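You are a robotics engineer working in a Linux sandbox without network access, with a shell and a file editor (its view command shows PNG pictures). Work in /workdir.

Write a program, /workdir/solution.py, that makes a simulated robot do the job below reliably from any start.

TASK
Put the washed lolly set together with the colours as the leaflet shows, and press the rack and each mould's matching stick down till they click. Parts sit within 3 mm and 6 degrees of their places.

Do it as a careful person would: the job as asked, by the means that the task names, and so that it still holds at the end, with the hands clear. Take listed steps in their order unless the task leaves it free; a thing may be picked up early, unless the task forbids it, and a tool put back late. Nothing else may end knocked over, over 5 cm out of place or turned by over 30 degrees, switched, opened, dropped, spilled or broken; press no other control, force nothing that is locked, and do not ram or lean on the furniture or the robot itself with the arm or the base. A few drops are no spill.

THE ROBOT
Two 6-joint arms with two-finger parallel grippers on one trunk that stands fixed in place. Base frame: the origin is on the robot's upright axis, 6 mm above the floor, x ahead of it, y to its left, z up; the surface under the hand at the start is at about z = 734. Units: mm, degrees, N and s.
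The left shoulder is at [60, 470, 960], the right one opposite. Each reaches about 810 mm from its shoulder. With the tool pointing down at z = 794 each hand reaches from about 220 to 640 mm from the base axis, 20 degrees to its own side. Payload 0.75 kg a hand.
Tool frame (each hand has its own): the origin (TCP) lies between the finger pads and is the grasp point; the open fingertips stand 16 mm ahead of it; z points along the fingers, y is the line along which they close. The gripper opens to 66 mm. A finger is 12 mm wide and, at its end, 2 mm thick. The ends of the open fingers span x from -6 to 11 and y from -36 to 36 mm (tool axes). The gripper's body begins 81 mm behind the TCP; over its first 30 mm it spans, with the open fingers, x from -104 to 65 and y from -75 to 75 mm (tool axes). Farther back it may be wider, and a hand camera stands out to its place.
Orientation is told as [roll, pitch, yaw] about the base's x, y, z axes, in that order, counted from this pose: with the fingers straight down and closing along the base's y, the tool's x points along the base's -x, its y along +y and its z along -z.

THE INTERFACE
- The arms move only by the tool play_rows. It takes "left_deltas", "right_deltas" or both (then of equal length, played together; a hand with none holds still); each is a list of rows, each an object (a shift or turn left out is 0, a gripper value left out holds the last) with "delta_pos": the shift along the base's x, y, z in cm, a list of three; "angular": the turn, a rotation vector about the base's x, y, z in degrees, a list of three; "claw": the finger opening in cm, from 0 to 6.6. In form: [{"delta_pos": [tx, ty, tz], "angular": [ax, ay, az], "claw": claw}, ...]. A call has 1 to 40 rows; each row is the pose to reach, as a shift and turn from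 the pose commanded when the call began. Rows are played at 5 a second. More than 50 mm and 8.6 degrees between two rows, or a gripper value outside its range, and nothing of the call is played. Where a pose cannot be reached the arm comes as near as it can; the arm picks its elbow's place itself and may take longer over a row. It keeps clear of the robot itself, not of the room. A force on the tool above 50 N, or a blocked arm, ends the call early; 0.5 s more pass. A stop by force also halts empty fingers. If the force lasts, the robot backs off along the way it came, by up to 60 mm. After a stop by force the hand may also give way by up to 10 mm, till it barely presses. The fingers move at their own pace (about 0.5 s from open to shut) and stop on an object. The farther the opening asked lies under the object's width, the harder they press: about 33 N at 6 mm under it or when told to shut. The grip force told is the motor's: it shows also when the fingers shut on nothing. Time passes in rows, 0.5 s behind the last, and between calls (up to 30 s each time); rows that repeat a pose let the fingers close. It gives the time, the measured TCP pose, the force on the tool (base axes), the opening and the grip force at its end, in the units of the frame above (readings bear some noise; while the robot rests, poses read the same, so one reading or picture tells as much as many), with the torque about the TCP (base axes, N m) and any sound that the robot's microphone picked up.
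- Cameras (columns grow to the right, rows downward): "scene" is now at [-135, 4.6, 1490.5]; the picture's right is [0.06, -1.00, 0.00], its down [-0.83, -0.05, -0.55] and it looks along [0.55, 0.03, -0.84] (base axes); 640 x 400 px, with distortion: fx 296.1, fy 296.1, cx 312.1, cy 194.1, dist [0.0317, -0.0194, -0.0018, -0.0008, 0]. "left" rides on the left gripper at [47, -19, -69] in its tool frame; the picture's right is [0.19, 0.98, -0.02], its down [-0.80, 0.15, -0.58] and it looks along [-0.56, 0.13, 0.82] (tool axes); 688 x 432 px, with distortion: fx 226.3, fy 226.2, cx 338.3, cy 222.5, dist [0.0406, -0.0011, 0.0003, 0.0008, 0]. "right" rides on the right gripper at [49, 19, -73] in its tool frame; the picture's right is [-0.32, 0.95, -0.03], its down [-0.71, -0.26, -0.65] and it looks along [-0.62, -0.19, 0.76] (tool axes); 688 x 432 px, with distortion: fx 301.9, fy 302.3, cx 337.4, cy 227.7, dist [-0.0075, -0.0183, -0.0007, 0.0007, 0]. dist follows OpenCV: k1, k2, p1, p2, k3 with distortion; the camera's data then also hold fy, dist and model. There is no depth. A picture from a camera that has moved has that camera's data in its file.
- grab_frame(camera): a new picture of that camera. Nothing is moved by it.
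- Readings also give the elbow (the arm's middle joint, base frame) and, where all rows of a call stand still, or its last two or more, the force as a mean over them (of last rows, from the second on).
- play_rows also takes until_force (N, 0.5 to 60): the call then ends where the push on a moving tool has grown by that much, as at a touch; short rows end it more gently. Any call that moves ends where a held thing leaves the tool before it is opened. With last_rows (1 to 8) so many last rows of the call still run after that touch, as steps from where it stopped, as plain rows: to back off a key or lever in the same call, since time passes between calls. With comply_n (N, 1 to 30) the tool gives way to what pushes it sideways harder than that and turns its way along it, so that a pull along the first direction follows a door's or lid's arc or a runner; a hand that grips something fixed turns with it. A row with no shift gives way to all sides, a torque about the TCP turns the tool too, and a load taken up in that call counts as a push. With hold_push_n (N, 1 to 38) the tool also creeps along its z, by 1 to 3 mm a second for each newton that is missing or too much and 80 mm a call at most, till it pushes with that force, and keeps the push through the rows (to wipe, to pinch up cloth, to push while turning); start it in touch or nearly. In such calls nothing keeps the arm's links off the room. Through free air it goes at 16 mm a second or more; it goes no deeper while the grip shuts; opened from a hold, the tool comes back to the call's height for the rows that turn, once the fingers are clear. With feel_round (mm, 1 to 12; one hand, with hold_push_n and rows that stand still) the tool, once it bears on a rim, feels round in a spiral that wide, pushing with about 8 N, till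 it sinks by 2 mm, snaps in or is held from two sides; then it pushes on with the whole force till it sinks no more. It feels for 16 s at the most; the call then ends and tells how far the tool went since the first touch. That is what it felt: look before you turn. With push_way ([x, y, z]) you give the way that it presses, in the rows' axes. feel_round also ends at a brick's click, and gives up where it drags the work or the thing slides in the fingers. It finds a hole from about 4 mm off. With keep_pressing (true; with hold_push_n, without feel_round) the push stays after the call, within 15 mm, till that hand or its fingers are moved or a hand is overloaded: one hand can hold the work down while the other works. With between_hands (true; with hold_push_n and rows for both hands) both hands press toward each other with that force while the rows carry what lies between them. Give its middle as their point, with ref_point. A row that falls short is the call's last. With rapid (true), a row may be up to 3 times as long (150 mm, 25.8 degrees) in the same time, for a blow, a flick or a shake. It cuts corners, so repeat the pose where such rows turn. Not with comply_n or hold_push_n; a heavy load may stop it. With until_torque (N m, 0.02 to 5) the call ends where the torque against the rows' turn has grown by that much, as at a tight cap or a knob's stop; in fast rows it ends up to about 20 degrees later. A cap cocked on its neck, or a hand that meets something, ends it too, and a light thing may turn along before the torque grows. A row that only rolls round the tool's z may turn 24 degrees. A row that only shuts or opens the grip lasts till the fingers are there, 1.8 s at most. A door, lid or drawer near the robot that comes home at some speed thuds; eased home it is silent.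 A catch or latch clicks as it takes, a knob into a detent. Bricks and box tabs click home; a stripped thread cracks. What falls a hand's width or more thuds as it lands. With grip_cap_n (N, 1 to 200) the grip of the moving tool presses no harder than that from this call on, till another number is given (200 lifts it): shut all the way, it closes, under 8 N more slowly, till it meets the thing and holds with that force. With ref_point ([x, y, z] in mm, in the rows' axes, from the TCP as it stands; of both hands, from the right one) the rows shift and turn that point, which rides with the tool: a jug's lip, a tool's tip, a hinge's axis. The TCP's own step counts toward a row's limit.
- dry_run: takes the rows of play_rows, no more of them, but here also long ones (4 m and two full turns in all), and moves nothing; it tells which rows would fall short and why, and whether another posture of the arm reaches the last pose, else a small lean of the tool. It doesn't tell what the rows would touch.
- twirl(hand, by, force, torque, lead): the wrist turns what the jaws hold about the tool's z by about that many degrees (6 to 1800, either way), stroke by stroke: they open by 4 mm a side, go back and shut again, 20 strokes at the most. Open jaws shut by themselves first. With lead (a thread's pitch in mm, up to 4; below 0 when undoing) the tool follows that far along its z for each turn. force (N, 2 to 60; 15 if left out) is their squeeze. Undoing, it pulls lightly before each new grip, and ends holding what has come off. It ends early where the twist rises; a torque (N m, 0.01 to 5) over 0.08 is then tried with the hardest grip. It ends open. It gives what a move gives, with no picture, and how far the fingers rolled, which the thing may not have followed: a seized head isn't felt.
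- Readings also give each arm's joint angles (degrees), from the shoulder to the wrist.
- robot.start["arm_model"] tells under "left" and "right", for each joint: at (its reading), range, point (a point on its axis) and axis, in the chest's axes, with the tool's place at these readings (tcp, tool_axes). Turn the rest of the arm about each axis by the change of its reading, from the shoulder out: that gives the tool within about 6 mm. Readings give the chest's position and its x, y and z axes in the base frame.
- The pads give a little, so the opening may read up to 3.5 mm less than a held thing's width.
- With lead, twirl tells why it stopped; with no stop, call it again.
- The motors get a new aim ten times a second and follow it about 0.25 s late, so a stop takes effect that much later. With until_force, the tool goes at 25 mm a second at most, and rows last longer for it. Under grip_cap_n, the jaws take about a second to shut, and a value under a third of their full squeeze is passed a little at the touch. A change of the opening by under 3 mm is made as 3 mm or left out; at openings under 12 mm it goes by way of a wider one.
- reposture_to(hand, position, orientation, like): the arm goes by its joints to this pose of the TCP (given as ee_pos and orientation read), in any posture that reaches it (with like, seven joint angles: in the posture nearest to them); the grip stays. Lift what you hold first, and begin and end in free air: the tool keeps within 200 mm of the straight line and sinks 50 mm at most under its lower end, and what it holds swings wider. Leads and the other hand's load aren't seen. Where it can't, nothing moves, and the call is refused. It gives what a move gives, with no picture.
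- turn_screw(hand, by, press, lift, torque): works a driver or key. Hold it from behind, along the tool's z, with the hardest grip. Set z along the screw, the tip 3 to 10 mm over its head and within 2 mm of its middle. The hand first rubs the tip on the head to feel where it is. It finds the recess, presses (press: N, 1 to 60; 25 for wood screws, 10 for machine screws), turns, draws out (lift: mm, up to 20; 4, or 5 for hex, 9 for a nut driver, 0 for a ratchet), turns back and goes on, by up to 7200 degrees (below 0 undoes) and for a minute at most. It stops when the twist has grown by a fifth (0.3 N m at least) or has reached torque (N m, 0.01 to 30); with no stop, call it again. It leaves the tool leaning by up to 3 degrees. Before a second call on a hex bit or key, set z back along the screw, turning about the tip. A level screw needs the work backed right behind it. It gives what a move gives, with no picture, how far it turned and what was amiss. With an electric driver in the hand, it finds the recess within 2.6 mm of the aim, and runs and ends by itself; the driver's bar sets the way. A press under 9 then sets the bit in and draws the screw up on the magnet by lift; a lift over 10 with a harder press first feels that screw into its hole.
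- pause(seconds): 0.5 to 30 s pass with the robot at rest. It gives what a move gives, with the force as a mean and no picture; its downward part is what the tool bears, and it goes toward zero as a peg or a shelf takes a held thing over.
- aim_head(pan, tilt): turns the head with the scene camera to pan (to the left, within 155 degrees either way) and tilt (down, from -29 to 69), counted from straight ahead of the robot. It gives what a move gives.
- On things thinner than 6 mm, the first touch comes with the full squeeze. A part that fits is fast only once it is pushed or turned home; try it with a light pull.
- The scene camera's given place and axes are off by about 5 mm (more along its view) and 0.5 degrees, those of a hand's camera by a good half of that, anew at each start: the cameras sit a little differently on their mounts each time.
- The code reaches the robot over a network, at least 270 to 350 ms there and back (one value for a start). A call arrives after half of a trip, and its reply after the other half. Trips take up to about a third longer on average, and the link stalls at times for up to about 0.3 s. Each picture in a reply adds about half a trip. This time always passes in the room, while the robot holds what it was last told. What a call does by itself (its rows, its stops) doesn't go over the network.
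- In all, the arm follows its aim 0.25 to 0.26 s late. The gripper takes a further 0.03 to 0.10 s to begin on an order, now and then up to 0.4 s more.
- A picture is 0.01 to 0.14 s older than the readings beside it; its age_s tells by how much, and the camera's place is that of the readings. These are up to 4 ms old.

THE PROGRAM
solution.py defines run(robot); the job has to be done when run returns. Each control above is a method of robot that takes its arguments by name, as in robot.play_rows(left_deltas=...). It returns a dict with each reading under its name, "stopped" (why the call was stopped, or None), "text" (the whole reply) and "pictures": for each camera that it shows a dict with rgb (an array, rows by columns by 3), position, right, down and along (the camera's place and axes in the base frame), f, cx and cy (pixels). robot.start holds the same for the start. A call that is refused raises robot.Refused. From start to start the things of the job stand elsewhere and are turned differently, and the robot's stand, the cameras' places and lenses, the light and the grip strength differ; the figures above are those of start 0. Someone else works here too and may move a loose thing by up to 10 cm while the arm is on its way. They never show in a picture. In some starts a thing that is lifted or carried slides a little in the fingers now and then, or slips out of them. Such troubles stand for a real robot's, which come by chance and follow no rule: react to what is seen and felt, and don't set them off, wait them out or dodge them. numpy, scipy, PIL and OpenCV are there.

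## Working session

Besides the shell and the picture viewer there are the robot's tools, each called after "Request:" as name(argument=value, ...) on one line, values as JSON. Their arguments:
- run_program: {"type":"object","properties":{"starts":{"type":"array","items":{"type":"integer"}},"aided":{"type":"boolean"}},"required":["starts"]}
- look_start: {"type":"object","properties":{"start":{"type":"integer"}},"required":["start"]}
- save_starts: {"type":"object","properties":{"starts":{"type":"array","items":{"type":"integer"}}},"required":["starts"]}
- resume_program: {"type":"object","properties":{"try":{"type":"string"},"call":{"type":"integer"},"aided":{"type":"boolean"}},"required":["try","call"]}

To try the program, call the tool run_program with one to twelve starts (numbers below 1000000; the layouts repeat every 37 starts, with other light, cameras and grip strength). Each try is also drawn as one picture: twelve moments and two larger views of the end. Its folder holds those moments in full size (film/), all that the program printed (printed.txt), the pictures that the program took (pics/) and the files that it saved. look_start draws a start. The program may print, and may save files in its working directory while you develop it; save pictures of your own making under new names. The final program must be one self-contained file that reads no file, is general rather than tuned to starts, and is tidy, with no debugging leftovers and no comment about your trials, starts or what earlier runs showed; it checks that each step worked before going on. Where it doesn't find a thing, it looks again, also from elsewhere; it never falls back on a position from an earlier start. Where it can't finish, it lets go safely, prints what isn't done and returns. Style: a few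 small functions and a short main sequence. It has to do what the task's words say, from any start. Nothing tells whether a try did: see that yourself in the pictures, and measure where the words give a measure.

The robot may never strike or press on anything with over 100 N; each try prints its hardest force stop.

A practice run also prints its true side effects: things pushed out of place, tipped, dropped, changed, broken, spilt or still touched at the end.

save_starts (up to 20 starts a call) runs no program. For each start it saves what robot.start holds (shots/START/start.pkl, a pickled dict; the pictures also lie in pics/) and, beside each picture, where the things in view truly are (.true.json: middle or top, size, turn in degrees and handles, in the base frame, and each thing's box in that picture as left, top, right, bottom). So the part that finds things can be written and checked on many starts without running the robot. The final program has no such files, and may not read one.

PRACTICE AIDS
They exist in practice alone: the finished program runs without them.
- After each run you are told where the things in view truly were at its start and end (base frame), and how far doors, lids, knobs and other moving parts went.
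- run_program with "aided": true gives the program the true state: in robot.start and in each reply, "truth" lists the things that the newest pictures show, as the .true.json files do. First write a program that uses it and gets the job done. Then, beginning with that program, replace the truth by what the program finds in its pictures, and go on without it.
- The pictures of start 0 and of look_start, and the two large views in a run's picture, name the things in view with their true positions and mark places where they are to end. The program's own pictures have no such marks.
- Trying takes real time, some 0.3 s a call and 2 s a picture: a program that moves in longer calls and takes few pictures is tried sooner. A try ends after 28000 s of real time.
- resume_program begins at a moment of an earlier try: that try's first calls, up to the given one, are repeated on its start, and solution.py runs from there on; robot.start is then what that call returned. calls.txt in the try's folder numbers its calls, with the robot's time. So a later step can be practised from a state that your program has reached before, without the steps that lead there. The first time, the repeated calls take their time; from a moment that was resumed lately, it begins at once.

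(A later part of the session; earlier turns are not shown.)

```bash
cd /workdir && cat src/e_arm.py src/f_bench.py
```

```text
class Mishap(Exception):
    """A step did not work out."""


def eased(rows):
    return (1 - np.cos(np.arange(1, rows + 1) / rows * np.pi)) / 2


def between(start, end, shares):
    """Poses at these shares of the straight way from one pose to another."""
    return start @ twist(np.outer(shares, untwist(inv(start) @ end)))


class Arm:
    """One arm. Its readings are off by constant errors, and its joints trail their aim by the friction's play."""

    STIFFNESS = np.array([2500, 4800, 4200, 1000, 1500, 500])  # N mm for a degree of each joint

    def __init__(self, robot, name):
        self.robot, self.name, self.side = robot, name, 1 if name == "left" else -1
        self.errors = np.zeros((3, 6))  # of the joints, of the camera's mount, of the arm's foot
        self.other = self.load = self.hold = self.grasp = None  # hold is the pose of the load in the tool's frame
        self.clicks, self.balance = 0, 1
        self.note(robot.start)
        self.mount = inv(self.read) @ View(robot.start["pictures"][name]).pose
        self.sight = frame(self.mount[:3, 3], (12, 0, FINGERTIP) - self.mount[:3, 3], X)  # past the open fingers
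        self.rest = frame((310, 470 * self.side, 1060), -Z, -X)
        self.claw = 66
        self.restart()

    def restart(self):
        """Takes up the aim of an arm that stands where it was stopped; its joints sag a little from that aim."""
        self.trail, self.falling = np.array([0, 1.05, .3, 0, 0, 0]), np.zeros(6, bool)
        self.aim = tool_pose(self.side, self.joints - self.trail)

    def note(self, reply):
        self.read = shift(*reply[self.name + "_ee_pos"])
        self.read[:3, :3] = Rotation.from_euler("xyz", reply[self.name + "_orientation"], True).as_matrix() * (-1, 1, -1)
        self.width, self.force = reply[self.name + "_gripper_width"], np.array(reply[self.name + "_contact_force"])
        self.joints = joint_angles(self.side, self.read)
        self.clicks += "snap" in reply.get("text", "")
        if self.load:
            self.load.pose = self.pose @ self.hold

    def foot(self):
        return shift(*shoulder(self.side)) @ twist(self.errors[2]) @ shift(*-shoulder(self.side))

    def joints_for(self, pose):
        return joint_angles(self.side, inv(self.foot()) @ pose) - self.errors[0]

    def pose_for(self, joints):
        return self.foot() @ tool_pose(self.side, joints + self.errors[0])

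    def eye_for(self, joints):
        return self.pose_for(joints) @ self.mount @ twist(self.errors[1])

    @property
    def pose(self):
        return self.pose_for(self.joints)

    def balls(self, joints=None, width=None):
        """Balls that fill the arm as it stands, or at other joint angles and openings."""
        joints = self.joints if joints is None else joints
        elbow, _, tool = (self.foot() @ link for link in links(self.side, joints + self.errors[0]))
        forearm = moved_balls(elbow, np.array([(0, 0, z, 38.) for z in range(0, FOREARM, 45)]))
        upper_arm = forearm[..., :1, :] + np.c_[.2:1:.2] * (np.r_[shoulder(self.side), 55] - forearm[..., :1, :])
        hand = moved_balls(tool, hand_balls(max(self.width, self.claw) if width is None else width))
        return np.concatenate([hand, forearm, upper_arm], -2)

    def bodies(self):
        return [ball[:3] + ball[3] * BALL for ball in self.balls()]

    def look(self):
        return self.aligned(self.picture())

    def picture(self):
        view = View(self.robot.grab_frame(camera=self.name)["pictures"][self.name])
        view.joints, view.width = joint_angles(self.side, view.pose @ inv(self.mount)), self.width
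        return view.behind(self.other.bodies())

    def aligned(self, view):
        """A picture of this hand with the camera's true pose and the fingers masked."""
        view.pose, view.balance = self.eye_for(view.joints), self.balance
        return view.behind(moved(self.pose_for(view.joints), finger_bodies(view.width)))

    def play(self, aims):
        """Commands these poses, with more between them where a row would be too long."""
        counts = [int(np.divide(apart(*pair), (46, 8)).max()) + 1 for pair in zip([self.aim, *aims], aims)]
        aims = np.concatenate([between(start, end, np.arange(1, count + 1) / count)
                               for start, end, count in zip([self.aim, *aims], aims, counts)])
        for part in np.array_split(aims, (len(aims) + 39) // 40):
            rows = [{"delta_pos": list((aim - self.aim)[:3, 3] / 10), "angular": list(untwist(aim @ inv(self.aim))[3:]),
                     "claw": min(self.claw, 66) / 10} for aim in part]
            try:
                reply = self.robot.play_rows(**{self.name + "_deltas": rows})
            except self.robot.Refused as refusal:
                raise Mishap(f"the {self.name} arm refuses: {refusal}")
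            self.note(reply)
            self.aim = part[-1]
            if reply["stopped"] or "out of reach" in reply["text"]:
                self.restart()
                raise Mishap(f"the {self.name} arm stopped: {reply['stopped'] or 'out of reach'}")
            if self.load and self.width < 2.5:
                raise Mishap(f"the {self.load.name} has slipped out")

    def slack(self, joints):
        """How far each joint's aim has to turn back before the joint follows."""
        reach = norm((links(self.side, joints)[1][:3, 3] - shoulder(self.side))[:2])
        return np.array([.22, .0046 * reach, .85, .2, .4, .15])

    def follow(self, path, touching=False):
        """Moves through these joint angles, aiming beyond them by what each joint trails."""
        if np.isnan(path).any():
            raise Mishap(f"the {self.name} arm is too short")
        aims, last = [], self.joints
        for joints in path:
            going = np.abs(joints - last) > .03
            self.falling, last = np.where(going, joints < last, self.falling), np.where(going, joints, last)
            aims.append(joints - self.trail - self.falling * self.slack(joints))
        self.play(tool_pose(self.side, aims + aims[-1:]))
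        if not touching:
            if apart(self.pose, self.pose_for(path[-1]))[0] > 9: print('  LAG', self.name, self.pose[:3, 3] - self.pose_for(path[-1])[:3, 3], len(path), self.force, REC.n)  # dev
            held_up = apart(self.pose, self.pose_for(path[-1]))[0] > 20 or self.force[2] > 13
            self.trail += (self.joints - path[-1]) / (2 if held_up else 1)
            if held_up:
                raise Mishap(f"the {self.name} arm is held up")

    def swing(self, route, pace=1.0, touching=False):
        """Moves along a route of joint angles at a steady pace of the tool."""
        poses = tool_pose(self.side, route)
        rows = np.cumsum([0] + [np.divide(apart(*pair), (26, 4.6)).max() + 1e-3 for pair in zip(poses, poses[1:])])
        steps = rows[-1] * eased(int(rows[-1] / pace) + 2)
        self.follow(np.array([np.interp(steps, rows, angles) for angles in route.T]).T, touching)

    def slide(self, goal, pace=12, touching=False):
        """Moves the tool straight to a pose, by about `pace` mm a row."""
        rows = int(np.multiply(apart(self.pose, goal), (1, 4)).max() / pace) + 1
        self.follow(self.joints_for(between(self.pose, goal, eased(rows))), touching)

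    def settle(self, goal, within, point=np.eye(4)):
        """Nudges the joints until a point that rides with the tool is at its goal; shuns turning stiff joints back."""
        def error(joints):
            pose = self.pose_for(joints) @ point
            return np.r_[(pose - goal)[:3, 3], untwist(pose @ inv(goal))[3:]] / within

        trail = self.trail.copy()
        for _ in range(8):
            joints, miss = self.joints, error(self.joints)
            if apart(self.pose_for(joints + self.trail - trail), self.pose)[0] > 14:
                self.trail = trail
                raise Mishap(f"something is in the {self.name} hand's way")
            if norm(miss) < 1:
                return
            slopes = np.array([error(joints + nudge) - miss for nudge in NUDGES[1:]]) * 100
            cost = np.full(6, .5)
            for _ in range(3):
                step = -np.linalg.solve(slopes @ slopes.T + np.diag(cost), slopes @ miss)
                cost[((step < 0) != self.falling) & (np.abs(step) < .2 * self.slack(joints))] = 1e4
            self.follow([joints + .85 * step])

    def press(self, forces):
        """Presses straight down, harder and harder until a click, and eases off; tells whether it clicked."""
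        start, clicks = self.aim, self.clicks
        lever = (tool_pose(self.side, self.joints + NUDGES[1:]) - self.read)[:, 2, 3] / np.radians(.01)
        for force in forces:
            self.play([tool_pose(self.side, joint_angles(self.side, start) - lever * force / self.STIFFNESS)] * 2)
            if self.clicks > clicks:
                break
        self.play([start])
        return self.clicks > clicks

    def grip(self, claw):
        self.claw = claw
        self.play([self.aim] * 2)


# ---------------------------------------------------------------- what stands on the table, and ways around it


class Part:
    """A piece of the set; `colour` is a tuple like those in COLOURS, and `match` tells how surely it was seen."""

    def __init__(self, kind, pose, colour=None, match=1.0):
        self.kind, self.shape, self.name = kind, kind.shape, kind.name
        self.pose, self.colour, self.match = pose, colour, match
        self.base = self.seat = None  # the part that it belongs on, and its pose in that part's frame
        self.placed, self.to_press, self.tried = False, bool(kind.crown), []

    def homes(self):
        return self.base.pose @ self.seat @ turn(Z, [0, 180])

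    def points(self):
        return moved(self.pose, self.shape.points)

    def middle(self):
        return moved(self.pose, self.shape.middle)

    def miss(self):
        """How far the part's rim lies from where it belongs, as a shift and a turn."""
        rim = shift(z=self.shape.points[self.kind.top.wanted, 2].min())
        return untwist(inv(nearest_turn(self.homes()[0], self.pose) @ rim) @ self.pose @ rim)

    def visible_shape(self):
        return self.kind.top if self.base and norm(self.miss()[:3]) < 14 else self.shape


class Bench:
    """The arms, the parts of the set, the table's height, and points on everything else that stands there."""

    DECK = np.array([200, 900, 833])  # upper front corner of the robot's own body

    def __init__(self, robot):
        self.robot, self.arms = robot, (Arm(robot, "left"), Arm(robot, "right"))
        self.arms[0].other, self.arms[1].other = self.arms[::-1]
        self.table, self.scale, self.balance, self.parts, self.block = 738, 1.0, 1, [], np.zeros((0, 3))
        unseen = lattice(np.arange(240, 700, 15), np.arange(-700, 700, 15), np.arange(125, 320, 15)).reshape(-1, 3)
        x, y, z = unseen.T  # until it has looked, the robot reckons with low things in front and tall ones behind
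        self.feared = cKDTree(unseen[(z < 130) | (x > 630 - y ** 2 / 1500)] + self.table * Z)
        self.clutter = cKDTree(self.block)

    def overview(self):
        view = View(self.robot.grab_frame(camera="scene")["pictures"]["scene"], self.balance)
        return view.behind(self.arms[0].bodies() + self.arms[1].bodies())

    def points(self, without=()):
        return np.vstack([self.block] + [part.points() for part in self.found(without)])

    def screen(self):
        """Points on the sticks' block, as far as it stands so high that it hides things."""
        return self.block[self.block[:, 2] > self.table + 36]

    def found(self, without=()):
        return [part for part in self.parts if part.pose is not None and part not in without]

    def area(self, places):
        return area_of(self.spread)(places)

    def holder(self, part):
        return next((arm for arm in self.arms if arm.load is part), None)

    def update(self, part, pose):
        """Notes where a part has been seen; what is fixed to the rack goes with it."""
        part.pose, part.match = pose if part.pose is None else nearest_turn(pose, part.pose), 1.0
        if self.holder(part):
            self.holder(part).hold = inv(self.holder(part).pose) @ part.pose
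        if part is self.rack and part.placed:
            self.stand.pose = part.pose @ inv(part.seat)
            for other in self.parts:
                if other.placed and other.base is part:
                    other.pose = other.homes()[0]

    def gaps(self, balls, without=()):
        """Least gaps of each set of balls: to the parts, table and robot's body; to the clutter; to what is feared."""
        centres, radii = balls[..., :3], balls[..., 3]
        known, clutter, feared = (tree.query(centres, distance_upper_bound=80)[0]
                                  for tree in (cKDTree(self.points(without)), self.clutter, self.feared))
        known = np.min([known, centres[..., 2] - self.table, norm((centres - self.DECK).clip(0), axis=-1) - 25], 0)
        return (np.array([known, clutter, feared]) - radii).min(-1)


def route_gaps(bench, arm, route):
    """Least gaps of the arm and its load, by kind of obstacle and by step of a route."""
    balls = arm.balls(route)
    if arm.load:
        core = arm.load.shape.core
        balls = np.concatenate([balls, moved_balls(arm.pose_for(route) @ arm.hold, np.insert(core, 3, 2, 1))], 1)
    return np.vstack([bench.gaps(balls, [arm.load]), gap_between(balls, arm.other.balls()) - 10])


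# what is added to the joint angles half way: first the arm is raised more and more, then it swerves in all ways
DETOURS = np.vstack([np.outer((0, 5, 10, 18, 28, 40), (0, -1, 0, 0, 0, 0)),
                     np.random.default_rng(0).normal((0, -.5, 0, 0, 0, 0), (1, 1, 1, 2, 2, 2), (90, 6)) * np.c_[6:24:.2]])


def clear_route(bench, arm, pose):
    """Joint angles on a way to this tool pose that keeps clear of everything; None if there is none."""
    share = np.linspace(0, 1, 31)
    direct = arm.joints + np.outer(np.r_[0, eased(30)], arm.joints_for(pose) - arm.joints)
    for detour in DETOURS if np.isfinite(direct).all() else ():
        route = direct + np.outer(np.sin(np.pi * share), detour)
        route = route.clip(np.minimum(direct, JOINT_LOW), np.maximum(direct, JOINT_HIGH))
        gaps = route_gaps(bench, arm, route)
        if (gaps + 2 > np.minimum(gaps[:, :1] + 20 * share, gaps[:, -1:] + 20 * share[::-1]).clip(max=17)).all():
            return route


def travel(bench, arm, *poses):
    """Takes the tool through free air to the first of these poses that it can; an empty other hand makes way."""
    for pose in poses:
        route = clear_route(bench, arm, pose)
        if not arm.other.load and (route is None or gap_between(arm.balls(route[-1]), arm.other.balls()) < 15):
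            way = clear_route(bench, arm.other, arm.other.rest)
            if way is not None:
                arm.other.swing(way)
                route = clear_route(bench, arm, pose)
        if route is not None:
            return arm.swing(route)
    raise Mishap(f"the {arm.name} arm finds no free way")


def withdraw(bench):
    for arm in bench.arms:
        travel(bench, arm, arm.rest)


# ---------------------------------------------------------------- looking

SIGHTS = combined(turn(Z, np.arange(0, 360, 30)), turn(Y, [168, 152, 136, 120]), turn(Z, np.arange(0, 360, 30)))


def viewpoints(bench, arm, target, distance, sights=SIGHTS):
    """Joint angles in free air at which the camera sees the target beside its fingers, and the lines of sight."""
    lines = sights[:, :3, 2]
    screened = cKDTree(bench.screen()).query(target - lines[:, None] * np.c_[24:200:6])[0].min(1) < 12
    for farther in range(0, 121, 40):
        joints = arm.joints_for(shift(*target) @ sights @ shift(z=-distance - farther) @ inv(arm.sight))
        good = (leeway(joints) > 6) & ~screened
        if good.any():
            balls = arm.balls(joints[good], 66)
            from_other = gap_between(balls, arm.other.balls()) if arm.other.load else np.inf
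            good[good] = (bench.gaps(balls).min(0) > 22) & (from_other > 30)
        if good.any():
            break
    return joints[good], lines[good]


def look_around(bench, arm, target, distance, count):
    """Views of a place from different sides, as far as the arm finds any."""
    (joints, lines), views = viewpoints(bench, arm, target, distance), []
    arm.claw = 66
    while len(joints) and len(views) < count:
        costs = norm(joints - arm.joints, axis=1) + 150 * lines[:, 2]
        travel(bench, arm, *arm.pose_for(joints[np.argsort(costs)[:4]]))
        views.append(arm.look())
        fresh = lines @ unit(target - views[-1].pose[:3, 3]) < np.cos(np.radians(24))
        joints, lines = joints[fresh], lines[fresh]
    return views


def varied_pictures(bench, arm, target, distance, count):
    """Pictures of a place in postures that differ much, taken in the order that turns the wrist least."""
    joints = viewpoints(bench, arm, target, distance)[0]
    joints = joints[(leeway(joints) > 12) & (np.abs(joints[:, 5] - 50) < 110) & (np.abs(joints[:, 3]) < 70)]
    spread, chosen = joints / joints.std(0), [0]
    while len(chosen) <= min(count, len(joints)):
        chosen.append(cdist(spread, spread[chosen[1:] or chosen]).min(1).argmax())
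    for goal in sorted(joints[chosen[1:]], key=lambda angles: angles[5]):
        travel(bench, arm, arm.pose_for(goal))
        yield arm.picture()


def survey_pictures(bench, arm):
    """Pictures from a zigzag path over the table on this arm's side of the middle."""
    steps = np.arange(300, 730, 60)
    for i, x in enumerate([*steps, *steps[::-1]]):
        place = shift(x, bench.middle + arm.side * ((330 if i < len(steps) else 140) + 55 * (-1) ** i), bench.table)
        heading = np.degrees(np.arctan2(*(place[:3, 3] - shoulder(arm.side))[1::-1]))
        sights = turn(Z, heading) @ turn(Y, np.arange(176, 125, -4)) @ turn(Z, .7 * heading)
        for joints in viewpoints(bench, arm, place[:3, 3], 330, sights)[0][:1]:
            travel(bench, arm, arm.pose_for(joints))
            yield arm.picture()


def rack_sightings(bench, arm, pictures, rack):
    """Joint angles, and the pose before the camera that a rack of the usual size would have, for each picture of it."""
    shape = Shape(RACK, seen_above=4)
    for view in map(arm.aligned, pictures):
        if view.shows(moved(rack, shape.core)).mean() > .7:
            guess, = flat_guesses([view], shape, bench.table, 1)
            pose, match = fit([view], shape, nearest_turn(guess, rack), None, (8, 5, 3, 2, 1.4, 1, 1), 3 * FREE)
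            if match > .78 and apart(pose, rack)[0] < 70:
                yield view.joints, inv(view.pose) @ pose


def nearest_turn(pose, other):
    """The pose or its half turn, whichever lies nearer to the other; all parts look the same both ways."""
    return pose if pose[:3, 0] @ other[:3, 0] > 0 else pose @ turn(Z, 180)


def calibrate(bench, sightings, rack):
    """Finds the arms' errors, the set's scale and the rack's pose that make all sightings of the rack agree."""
    usual = np.tile([1, 1, 1, 3, 2, 3, 2, 2, 4, .2, .2, .2, 2.5, 2.5, .5, .3, .3, .01], 2)

    def misses(values):
        pose, misses = rack @ shift(*values[:3]) @ turn(Z, values[3]), []
        for arm, errors, seen in zip(bench.arms, values[5:].reshape(2, 3, 6), sightings):
            arm.errors, (joints, poses) = errors, map(np.array, zip(*seen))
            poses[:, :3, 3] *= 1 + values[4] / 100
            misses += [untwist(miss) * (5, 5, 5, 20, 20, 20) for miss in inv(pose) @ arm.eye_for(joints) @ poses]
        return np.array(misses)

    values, sound = np.zeros(41), slice(None)
    for _ in range(2):
        values = least_squares(lambda values: np.r_[misses(values)[sound].ravel(), values[5:] / usual], values,
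                               loss="soft_l1", f_scale=3).x
        sound = norm(misses(values), axis=1) < 12
    print('CAL', [len(s) for s in sightings], (~sound).sum(), misses(values)[sound].std(0), values[:5])  # dev
    if sound.mean() < .7:
        misses(0 * values)
        raise Mishap("the pictures of the rack don't agree")
    bench.scale, bench.table = 1 + values[4] / 100, rack[2, 3] + values[2]
    return rack @ shift(*values[:3]) @ turn(Z, values[3])


def spot_rack(bench):
    """The rack's rough pose and the head camera's view of it; the head turns until it shows."""
    for pan in (20, -20, 0, 0):
        view = bench.overview()
        rack, match = find_flat([view], Shape(RACK, seen_above=4), bench.table, FLAT + (20, 20, 60, 0, 0, 0))
        if match > .75:
            ray = (rack - view.pose)[:3, 3]
            return shift(*ray * (bench.table - rack[2, 3]) / ray[2]) @ rack, view
        bench.robot.aim_head(pan=pan, tilt=55)
    raise Mishap("the rack is not in sight")


def first_looks(bench, arm, rack):
    """One hand's pictures of the table and of the rack, and its sightings of the rack in them."""
    pictures = list(survey_pictures(bench, arm))
    for distance in (295, 345, 320):
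        pictures += varied_pictures(bench, arm, rack[:3, 3], distance, 8)
        sightings = list(rack_sightings(bench, arm, pictures, rack))
        if len(sightings) >= 8:
            break
    travel(bench, arm, arm.rest)
    if len(sightings) < 4:
        raise Mishap(f"the {arm.name} hand's camera doesn't make out the rack")
    return pictures, sightings


def take_bearings(bench):
    """Calibrates both arms on the rack; gives the rack's pose and views of the whole table."""
    withdraw(bench)
    rack, view = spot_rack(bench)
    bench.middle = rack[1, 3]
    pictures, sightings = zip(*[first_looks(bench, arm, rack) for arm in bench.arms])
    rack = calibrate(bench, sightings, rack)
    plate = moved(rack, lattice(range(-80, 81, 10), (-54, -6, 6, 54), [5]).reshape(-1, 3) * bench.scale)
    bench.balance = white_balance([view], plate)
    for arm, views in zip(bench.arms, pictures):
        arm.balance = white_balance(map(arm.aligned, views), plate)
    return rack, [arm.aligned(view) for arm, views in zip(bench.arms, pictures) for view in views]
```

```bash
cd /workdir && cat src/g_find.py src/h_grasp.py
```

```text
# ---------------------------------------------------------------- finding the parts and reading the leaflet

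WHOLE_TABLE = (190, -620, 700), (810, 620, 870)


def candidates(bench, views, colour, low, high):
    """What may be moulds or sticks of about this colour within a box."""
    sure = set()
    for spot in colour_spots(views, colour, (*low[:2], max(low[2], bench.table)), high, 7):
        near = best_views(views, spot + NEARBY, 6, colour)
        upright = shift(*spot[:2], bench.table) @ turn(Z, [0, 90, 45, 135])
        (pose, match), kind = find_near(near, bench.mould.shape, colour, spot, upright), bench.mould
        if match < .75:
            stick = find_near(near, bench.stick.shape, colour, spot, [])
            if stick[1] > match:
                (pose, match), kind = stick, bench.stick
        if match > .35 and moved(pose, kind.shape.middle)[2] > bench.table - 15:
            hue = hue_at(near, moved(pose, kind.shape.core), colour)
            yield Part(kind, pose, (hue, *colour[1:]), match)
            sure |= {kind} if match > .75 and abs(hue_gap(hue, colour)) < .6 else set()
        if len(sure) == 2:
            return


def find_parts(bench, views):
    """The likeliest mould and stick of each colour, by kind and colour name."""
    seen, parts = [], {}
    found = [part for colour in COLOURS.values() for part in candidates(bench, views, colour, *WHOLE_TABLE)]
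    for part in sorted(found, key=lambda part: -part.match):
        if all(norm(part.middle() - other.middle()) > 20 for other in seen):
            seen.append(part)
    for kind in (bench.mould, bench.stick):
        alike = [part for part in seen if part.kind is kind]
        costs = [[min(hue_gap(part.colour[0], colour) ** 2 / 6 - part.match, 0) for part in alike]
                 for colour in COLOURS.values()]
        chosen = {row: alike[i] for row, i in zip(*linear_sum_assignment(costs)) if costs[row][i] < 0}
        for row, (name, colour) in enumerate(COLOURS.items()):
            parts[kind, name] = chosen.get(row, Part(kind, None, colour, 0))
            parts[kind, name].name = f"{name} {kind.name}"
    print('other', [(p.kind.name, round(p.colour[0]), round(float(p.match), 2)) for p in seen if p not in parts.values()][:3])  # dev
    return parts


def area_of(points):
    """Function that tells how far places lie outside the area that these points span on the table."""
    sides = ConvexHull(points[:, :2]).equations
    return lambda places: (places[:, :2] @ sides[:, :2].T + sides[:, 2]).max(1)


def find_block(bench, views):
    """Points on the block for the sticks, whichever face it lies on; none if there is no such block."""
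    views, found = [view.behind([bench.stand.points(), bench.rack.points()]) for view in views], [(np.zeros((0, 3)), .65)]
    for size in BLOCK_SIZES:
        shape = Shape(box(*size), bench.scale)
        pose, match = find_flat(views, shape, bench.table + (size[2] - 5) * bench.scale)
        found.append((moved(pose, shape.points + np.sign(shape.points) * (2, 2, 0)), match))
    print('block', [round(match, 2) for _, match in found[1:]])  # dev
    return best_match(found)[0]


def pieces(points):
    """The points in groups that lie close together."""
    cells = np.unique(points // 50, axis=0, return_inverse=True)[1].ravel()
    return [points[cells == cell] for cell in set(cells)]


def map_clutter(bench, views):
    """Puts what is seen on the table in the place of what was feared there; behind the parts it stays feared."""
    points = relief(views, bench.table)
    points = points[(points[:, 2] > bench.table + 8) & (area_of(bench.stand.points())(points) > 0)]
    points = points[cKDTree(bench.points()).query(points)[0] > 11]
    points = points[cKDTree(points).query(points, 10)[0][:, -1] < 10]
    walls = (points - np.arange(0, 250, 6)[:, None, None] * Z).reshape(-1, 3)
    bench.clutter = cKDTree(np.unique(walls[walls[:, 2] > bench.table].round(), axis=0))
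    tall = bench.feared.data[bench.feared.data[:, 2] > bench.feared.mins[2]]
    bench.feared = cKDTree(tall[area_of(np.vstack([bench.points(), shoulder(1), shoulder(-1)]))(tall) > 35])


def colour_blots(view, colour, cells):
    """Middles of the patches of a colour on a plane, counted in its cells."""
    _, _, stats, middles = cv2.connectedComponentsWithStats(np.uint8(view.likeness(colour, view.pixels(cells)) > .15))
    return middles[1:][stats[1:, 4] > 12]


def leaflet_readings(view, cells):
    """Orders in which six patches on a plane, one of each colour, form two even rows of three."""
    blots, grid = [colour_blots(view, colour, cells) for colour in COLOURS.values()], np.multiply(HOLES, (1, -1)) / 60
    for last in blots[-1]:
        near = [some[np.argsort(norm(some - last, axis=1))[:2]] for some in blots[:-1]]
        for six in map(np.array, itertools.product(*near, [last])):
            rows = np.argsort(six[:, 1]).reshape(2, 3)
            order = np.take_along_axis(rows, np.argsort(six[rows, 0]), 1).ravel()
            places = six[order] - six.mean(0)
            axes = np.linalg.pinv(grid) @ places
            pitch = axes[0, 0]
            if 6 < pitch < 26 and np.abs(axes / pitch - np.eye(2)).max() < .45 and (grid @ axes - places).std() < .05 * pitch:
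                yield tuple(list(COLOURS)[i] for i in order)


def read_leaflet(bench, views):
    """The colours of the six holes, back row first and from the left, as the leaflet behind the stand shows them."""
    foot = bench.stand.pose[:3, 3] + 190 * X
    cells = foot + lattice([0], np.arange(350, -350, -1.5), np.arange(180, -40, -1.5))[0].transpose(1, 0, 2)
    votes = Counter()
    for some in itertools.chain([views], (look_around(bench, arm, foot + (0, -80, 50), 330, 3) for arm in bench.arms)):
        votes.update(order for view in some for order in set(leaflet_readings(view, cells)))
        print('leaflet', votes)  # dev
        for order, count in votes.most_common(1):
            if count >= max(2, .7 * sum(votes.values())):
                return order
    raise Mishap("the leaflet can't be read")


def among_parts(bench, views, part):
    """The views with the sight barred by the other moulds and sticks, and by the block."""
    bodies = [moved(other.pose, other.shape.core[half]) for other in bench.found([part]) if other.colour
              for half in (other.shape.core[:, 2] < -8, other.shape.core[:, 2] >= -8)]
    return [view.behind(bodies + pieces(bench.screen())) for view in views]


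def confirm(bench, part, views, freedom=FLAT):
    """Corrects the pose of a part that should be about where it is thought to be."""
    shape = part.visible_shape()
    pose, match = refit(among_parts(bench, views, part), shape, part.pose, part.colour, freedom)
    print('  see', part.name, len(views), round(match, 2), untwist(inv(part.pose) @ pose), REC.n); dump(f'see{REC.n}{part.kind.name}', views=among_parts(bench, views, part), shape=shape, start=part.pose, pose=pose, colour=part.colour, freedom=freedom)  # dev
    if match < (.38 if np.less(apart(pose, part.pose), (3, 6)).all() else .6):
        part.match = 0
        raise Mishap(f"the {part.name} is not where it was")
    bench.update(part, pose)


def recognise(bench, part, views, place, span):
    """Pose and match of what looks most like the part about a place."""
    views, best = among_parts(bench, views, part), (part.pose, 0.0)
    if not views:
        return best
    if not part.colour:
        return best_match(find_flat(views, part.shape, level, FREE) for level in (bench.table, part.pose[2, 3]))
    if part.pose is not None:
        best = refit(views, part.visible_shape(), part.pose, part.colour, fine=1)
    others = candidates(bench, views, part.colour, place - (span, span, 90), place + (span, span, 90))
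    while best[1] < .72 and (seen := next(others, None)):
        if seen.kind is part.kind and abs(hue_gap(seen.colour[0], part.colour)) < .9:
            best = best_match([best, (seen.pose, seen.match)])
    return best


def likely_places(bench, part):
    """Where to look for a part and how far round: where it was, then wherever something like it shows on the table."""
    if part.pose is not None:
        yield from ((part.middle(), 70), (part.middle(), 190))
    views = [arm.aligned(view) for arm in bench.arms if not arm.load for view in survey_pictures(bench, arm)]
    if part.colour:
        seen = candidates(bench, among_parts(bench, views, part), part.colour, *WHOLE_TABLE)
        for other in sorted(seen, key=lambda other: hue_gap(other.colour[0], part.colour) ** 2 / 6 - other.match)[:3]:
            yield other.middle(), 70
    else:
        yield recognise(bench, part, views, None, None)[0][:3, 3], 70


def search(bench, part):
    """Looks for a part from several sides, at one place after the other."""
    for place, span in likely_places(bench, part):
        if not bench.holder(part):
            place = np.r_[place[:2], bench.table + 30]
            place[2] += 50 * (bench.rack.placed and area_of(bench.rack.points())(place[None])[0] < 0)
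        arm = min((arm for arm in bench.arms if not arm.load), key=lambda arm: norm(shoulder(arm.side) - place))
        if arm.other.load is not part and gap_between(np.array([[*place, 150]]), arm.other.balls()) < 0:
            travel(bench, arm.other, arm.other.rest)
        views = look_around(bench, arm, place, span + (125 if part.colour else 195), 3 if span < 100 else 4)
        pose, match = recognise(bench, part, views, place, span)
        print('  search', part.name, place, len(views), round(match, 2), pose if pose is None else pose[:3, 2:].T.ravel(), REC.n); dump(f'see{REC.n}{part.kind.name}', views=among_parts(bench, views, part), shape=part.shape, start=part.pose, pose=pose, colour=part.colour)  # dev
        expected = part.pose is not None and apart(pose, part.pose)[0] < 15
        if match > (.58 if part.colour else .8) - .08 * expected:
            return bench.update(part, pose)
    raise Mishap(f"the {part.name} can't be found")


def locate(bench, *parts):
    """Looks for those of the parts about whose place there is doubt."""
    for part in parts:
        if part.match < .7:
            search(bench, part)


# ---------------------------------------------------------------- grasping and carrying

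APPROACH = twist(np.outer([0, -12, -25, -60], np.r_[Z, 0, 0, 0]))  # the hand's way in to a grasp, backwards
SPARE = 13  # by this much the fingers open wider than what they take
HANDING = 12  # cost of handing a part over


def grips(point, rolls, tilts, depth, cost, widest, ideal=0, seats=False, gives=False):
    """Grasps of a point, rolled about the part's axis and tilted from it; with their costs and what they are good for."""
    return [(shift(*point) @ turn(Z, roll) @ turn(Y, 180 + tilt) @ shift(-PAD, 0, depth - FINGERTIP),
             cost + (0 if ideal is None else ((abs(tilt) - ideal) / 20) ** 2), seats and abs(tilt) <= 50, gives, widest)
            for roll in rolls for tilt in tilts]


def span(shape, grasp):
    """Width of what a grasp has between the fingers."""
    x, y, z = moved(inv(grasp), shape.points).T
    return 2 * np.abs(y[(np.abs(x - PAD) < 8 - z / 5) & (np.abs(y) < 33) & (np.abs(z) < FINGERTIP)]).max(initial=0)


class Kind:
    """A kind of part: its shape, its grasps, and the attitudes in which it can be put down."""

    def __init__(self, name, shape, grasps=(), top=None, rise=0, crown=0, rests=np.eye(4)):
        self.name, self.shape, self.rests = name, shape, combined(turn(Z, np.arange(0, 360, 45)), rests)
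        self.top = top or shape  # what shows of it when it is seated
        self.rise, self.crown = rise, crown  # how far over its seat it is free; at which height it is pressed home
        table = [(*row, width) for *row, widest in grasps if (width := span(shape, row[0])) < widest]
        self.grasps, self.costs, self.seats, self.gives, self.widths = map(np.array, zip(*table)) if table else [None] * 5


def rack_kind(s):
    tabs = [grips((x * s, 0, 16), (90, 270), range(-50, 51, 5), 7, 0, 53, seats=True, gives=True) for x in (-103, 103)]
    return Kind("rack", Shape(RACK, s, 4), sum(tabs, []), rise=30, crown=5 * s)


def mould_kind(s):
    grasps = []
    for roll in range(0, 360, 15):
        skew = 3 * np.sin(np.radians(roll)) ** 2 + 10 * abs(np.sin(np.radians(2 * roll)))
        grasps += grips((0, 0, 64.5 * s), [roll], range(-80, 81, 10), 5.5, skew, 58, seats=True)
        if roll % 90 == 0:
            grasps += grips((0, 0, 33 * s), [roll], range(60, 301, 15), 8, skew + 3, 58, None, gives=True)
    return Kind("mould", Shape(MOULD, s), grasps, Shape(MOULD, s, 58), 84 * s, rests=turn(X, [0, 85, -85]))


def stick_kind(s):
    grasps = []
    for roll in range(0, 360, 20):
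        skew = 8 * abs(np.sin(np.radians(roll)))
        grasps += grips((0, 0, 19 * s), [roll], range(-100, 101, 10), 9, skew, 26 * s, seats=roll % 180 == 0)
        grasps += grips((0, 0, 14 * s), [roll], range(-90, 91, 10), 3.5, skew + 4, 26 * s)
        for z, depth, cost in ((-18, 7, .5), (-28, 7, 0), (-40, 7, 2), (-23, 4, 5), (-45, 4, 7)):
            grasps += grips((0, 0, z * s), [roll], range(-165, 166, 15), depth, cost, 10, 100, gives=True)
    rests = [*turn(X, [112, -112]), *turn(Y, [120, -120, 65, -65, 30, -30])]
    return Kind("stick", Shape(STICK, s), grasps, Shape(STICK, s, 2), 68 * s, 35.8 * s, rests)


def strain(joints):
    """Cost of a posture: it grows near the joints' limits."""
    room = leeway(joints)
    return np.where(room > 0, 40 / (np.abs(room) + 4), np.inf)


def reach_costs(bench, arm, poses, widths, lift, without=()):
    """Cost of coming in to each tool pose with open fingers, and of lifting from there; infinite where it can't."""
    joints = arm.joints_for(np.concatenate([poses @ APPROACH[:, None], [shift(*lift) @ poses]]))
    costs = strain(joints).max(0)
    good = np.isfinite(costs)
    if good.any():
        known, *others = bench.gaps(arm.balls(joints[:-1, good], widths[good] + SPARE), without).min(1)
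        costs[good] += np.where(known > -1, 40 / (np.abs(known + 1) + 1), np.inf)
        costs[good] += 1.5 * (8 - np.minimum(*others)).clip(0)
    return costs


def lift_of(part):
    """The way out for a part: along its own axis where it stands in something, else straight up."""
    return (part.pose[:3, 2] if part.pose[2, 2] > .8 else Z) * 60


def picking_costs(bench, arm, part):
    """Cost of each grasp of a part as it lies; grasps like those tried in vain cost more."""
    poses = part.pose @ part.kind.grasps
    tried = sum(6 * np.exp(-np.square((poses - pose) * (2, 2, 2, .05)).sum((1, 2))) for pose in part.tried)
    return reach_costs(bench, arm, poses, part.kind.widths, lift_of(part)) + part.kind.costs + tried


def placing_costs(bench, arm, part, goals, grasps, widths):
    """Cost of bringing a part to each of the goals with each of the grasps."""
    poses = combined(goals, grasps)
    costs = reach_costs(bench, arm, poses, np.tile(widths, len(goals)) - SPARE / 2, part.kind.rise * Z, [part])
    costs += 2 * np.nan_to_num(32 - arm.joints_for(poses)[:, 2]).clip(0)  # a stretched arm can't correct its aim
    return costs.reshape(len(goals), -1)


def seating_costs(bench, arm, part):
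    """Cost of seating a part with each of its grasps."""
    kind, costs = part.kind, np.full(len(part.kind.grasps), np.inf)
    costs[kind.seats] = placing_costs(bench, arm, part, part.homes(), kind.grasps[kind.seats], kind.widths[kind.seats]).min(0)
    return costs + kind.costs


def onward_costs(bench, arm, part):
    """Cost of getting a part from each grasp to its seat: directly, by the other hand, or by way of it and back."""
    own, other = seating_costs(bench, arm, part), seating_costs(bench, arm.other, part)
    there, and_back = HANDING * np.where(part.kind.gives, [[1], [2.5]], [[3], [2]])
    return np.min([own, there + other.min(), and_back + own.min()], 0)


def plan_meeting(bench, giver, part, grasp, width):
    """Cost of handing over a part that is held by this grasp, its pose for that, and the taker's grasp."""
    taker, kind, best = giver.other, part.kind, (np.inf, None, None)
    poses = combined(shift(410, 0, bench.table + 195), ATTITUDES, turn(Z, [0, 180]), shift(*-part.shape.middle))
    giving = giver.joints_for(poses @ grasp @ APPROACH[::3, None])
    onward = onward_costs(bench, taker, part) + kind.costs / 2
    hand = moved_balls(grasp, hand_balls(width + SPARE))
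    room = gap_between(moved_balls(kind.grasps @ APPROACH[:, None], hand_balls(kind.widths + SPARE)), hand).min(0)
    onward += np.where(room > 5, 30 / np.maximum(room, 5), np.inf)
    for index in np.argsort(onward)[:min(4, np.isfinite(onward).sum())]:
        taking = taker.joints_for(poses @ kind.grasps[index] @ APPROACH[::3, None])
        costs = onward[index] + sum(strain(joints).max(0) + norm(np.nan_to_num(joints[0] - arm.joints), axis=1) / 100
                                    for arm, joints in ((giver, giving), (taker, taking)))
        for i in np.argsort(costs)[:40]:
            if costs[i] >= best[0]:
                break
            balls = np.concatenate([giver.balls(giving[:, i], 66), taker.balls(taking[:, i], 66)])
            if np.min(bench.gaps(balls, [part])) > 20:
                best = costs[i], poses[i], index
    return best


def cheapest(bench, costs):
    """The least of the costs that this function gives for each arm, with that arm and its index."""
    table = np.array([costs(arm) for arm in bench.arms])
    return table.min(), bench.arms[table.min(1).argmin()], table.min(0).argmin()


def take(bench, arm, part, index):
    """Closes the fingers on a part, and checks on the way in that it is still there."""
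    grasp, width, giver = part.kind.grasps[index], part.kind.widths[index], bench.holder(part)
    arm.claw, views = width + SPARE, [giver.look()] if giver else []
    part.tried.append(part.pose @ grasp)
    travel(bench, arm, part.pose @ grasp @ APPROACH[-1])
    for stage, within in ((APPROACH[-2], 3), (APPROACH[0], 1.3)):
        views.append(arm.look())
        confirm(bench, part, *((views, FREE) if giver else (views[-1:], FLAT)))
        arm.slide(part.pose @ grasp @ stage, 9)
        arm.settle(part.pose @ grasp @ stage, within * np.repeat((1, 1.5), 3))
    arm.grip(0)
    slip, rolls = untwist(inv(arm.pose) @ part.pose @ grasp), np.arange(-45, 46, 5) * bool(part.colour)
    widths = np.array([span(part.shape, rolled) for rolled in turn(Z, rolls) @ grasp])
    best = np.argmin((np.abs(widths - arm.width - 2) - 2).clip(0) + np.abs(rolls) / 20)  # the pads may have turned it
    print('  shut', arm.name, part.name, arm.width, round(width, 1), rolls[best], slip, REC.n, REC.t)  # dev
    if not max(widths[best] - 7, 3) < arm.width < min(widths[best] + 3, width + 6):
        part.match = 0
        raise Mishap(f"the fingers have missed the {part.name}")
    arm.load, arm.grasp = part, index
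    arm.hold = twist(slip * (1, 0, 1, 0, 1, 0)) @ inv(turn(Z, rolls[best]) @ grasp)


def let_go(arm):
    arm.load = None
    arm.grip(arm.width + .8 * SPARE)
    back_off(arm)


def back_off(arm):
    """Draws an empty hand back along its fingers, and a loaded one up, as far as the arm can."""
    goal = shift(*lift_of(arm.load)) @ arm.pose if arm.load else arm.pose @ APPROACH[-1]
    poses = between(arm.pose, goal, np.linspace(0, 1, 7))
    for pose in poses[np.cumprod(leeway(arm.joints_for(poses)) > -2, dtype=bool)][-1:]:
        arm.slide(pose)


def hand_over(bench, giver, part):
    cost, pose, index = plan_meeting(bench, giver, part, inv(giver.hold), giver.width)
    if cost == np.inf:
        raise Mishap(f"the {part.name} can't be handed over")
    print(' meet', round(cost, 1), index, pose[:3, 2])  # dev
    travel(bench, giver, pose @ inv(giver.hold))
    take(bench, giver.other, part, index)
    let_go(giver)


def resting_places(bench, arm, part):
    """Poses in which an arm can put a part down on the table, out of the stand's way; and how cramped it is there."""
    spots = lattice(range(330, 620, 20), range(-400, 401, 20), [bench.table + 15]).reshape(-1, 3)
    way = np.vstack([bench.stand.points(), bench.rack.points(), moved(WORKPLACE, bench.stand.shape.points)])
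    room = np.min([cKDTree(bench.points([part])).query(spots)[0], bench.clutter.query(spots)[0], area_of(way)(spots)], 0)
    costs = (20 + norm(part.points() - part.middle(), axis=1).max() - room).clip(0)
    costs += (bench.area(spots) + 30).clip(0) ** 2 / 60 + norm(spots - part.middle(), axis=1) / 30
    costs += (norm((spots - shoulder(arm.side))[:, :2], axis=1) - 620).clip(0) / 2
    rests = part.kind.rests @ shift(*-part.shape.middle)
    rests[:, 2, 3] -= moved(rests, part.shape.points)[..., 2].min(1) + 14
    return combined([shift(*spot) for spot in spots[np.argsort(costs)[:5]]], rests), costs.min() / 2


def shifting_costs(bench, arm, part):
    """Cost of putting a part aside, for the few grasps that pick it up best."""
    few, costs = np.argsort(picking_costs(bench, arm, part))[:12], np.full(len(part.kind.grasps), np.inf)
    goals, cramp = resting_places(bench, arm, part)
    costs[few] = placing_costs(bench, arm, part, goals, part.kind.grasps[few], part.kind.widths[few]).min(0) + cramp
    return costs


def set_aside(bench, part):
    """Puts a part, from the table or from the hand, down on a free spot."""
    locate(bench, part)
    if not bench.holder(part):
        pick_up(bench, part, shifting_costs)
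    arm = bench.holder(part)
    goal = easiest(bench, arm, resting_places(bench, arm, part)[0])
    travel(bench, arm, shift(z=part.kind.rise) @ goal @ inv(arm.hold))
    arm.slide(shift(z=10) @ goal @ inv(arm.hold))
    arm.slide(goal @ inv(arm.hold), 4, touching=True)
    let_go(arm)
    part.match, part.tried = 0, []


def pick_up(bench, part, onward):
    """Lifts a part with the hand and the grasp that cost least, counting what is to follow."""
    cost, arm, index = cheapest(bench, lambda arm: picking_costs(bench, arm, part) + onward(bench, arm, part))
    print(' pick', part.name, arm.name, round(cost, 1), index, (part.pose @ part.kind.grasps[index])[:3, 2:].T.ravel())  # dev
    if cost == np.inf:
        part.match = 0
        raise Mishap(f"the {part.name} is out of the hands' reach")
    take(bench, arm, part, index)
    back_off(arm)


def easiest(bench, arm, goals):
    """The goal to which the arm can best bring its load as it holds it."""
    costs = placing_costs(bench, arm, arm.load, goals, inv(arm.hold), [arm.width])[:, 0]
    if costs.min() == np.inf:
        arm.grasp = None
        raise Mishap(f"the {arm.load.name} can't be put down as it is held")
    return goals[np.argmin(costs + moved(goals, arm.load.shape.middle[None])[:, 0, 2] / 5)]
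```

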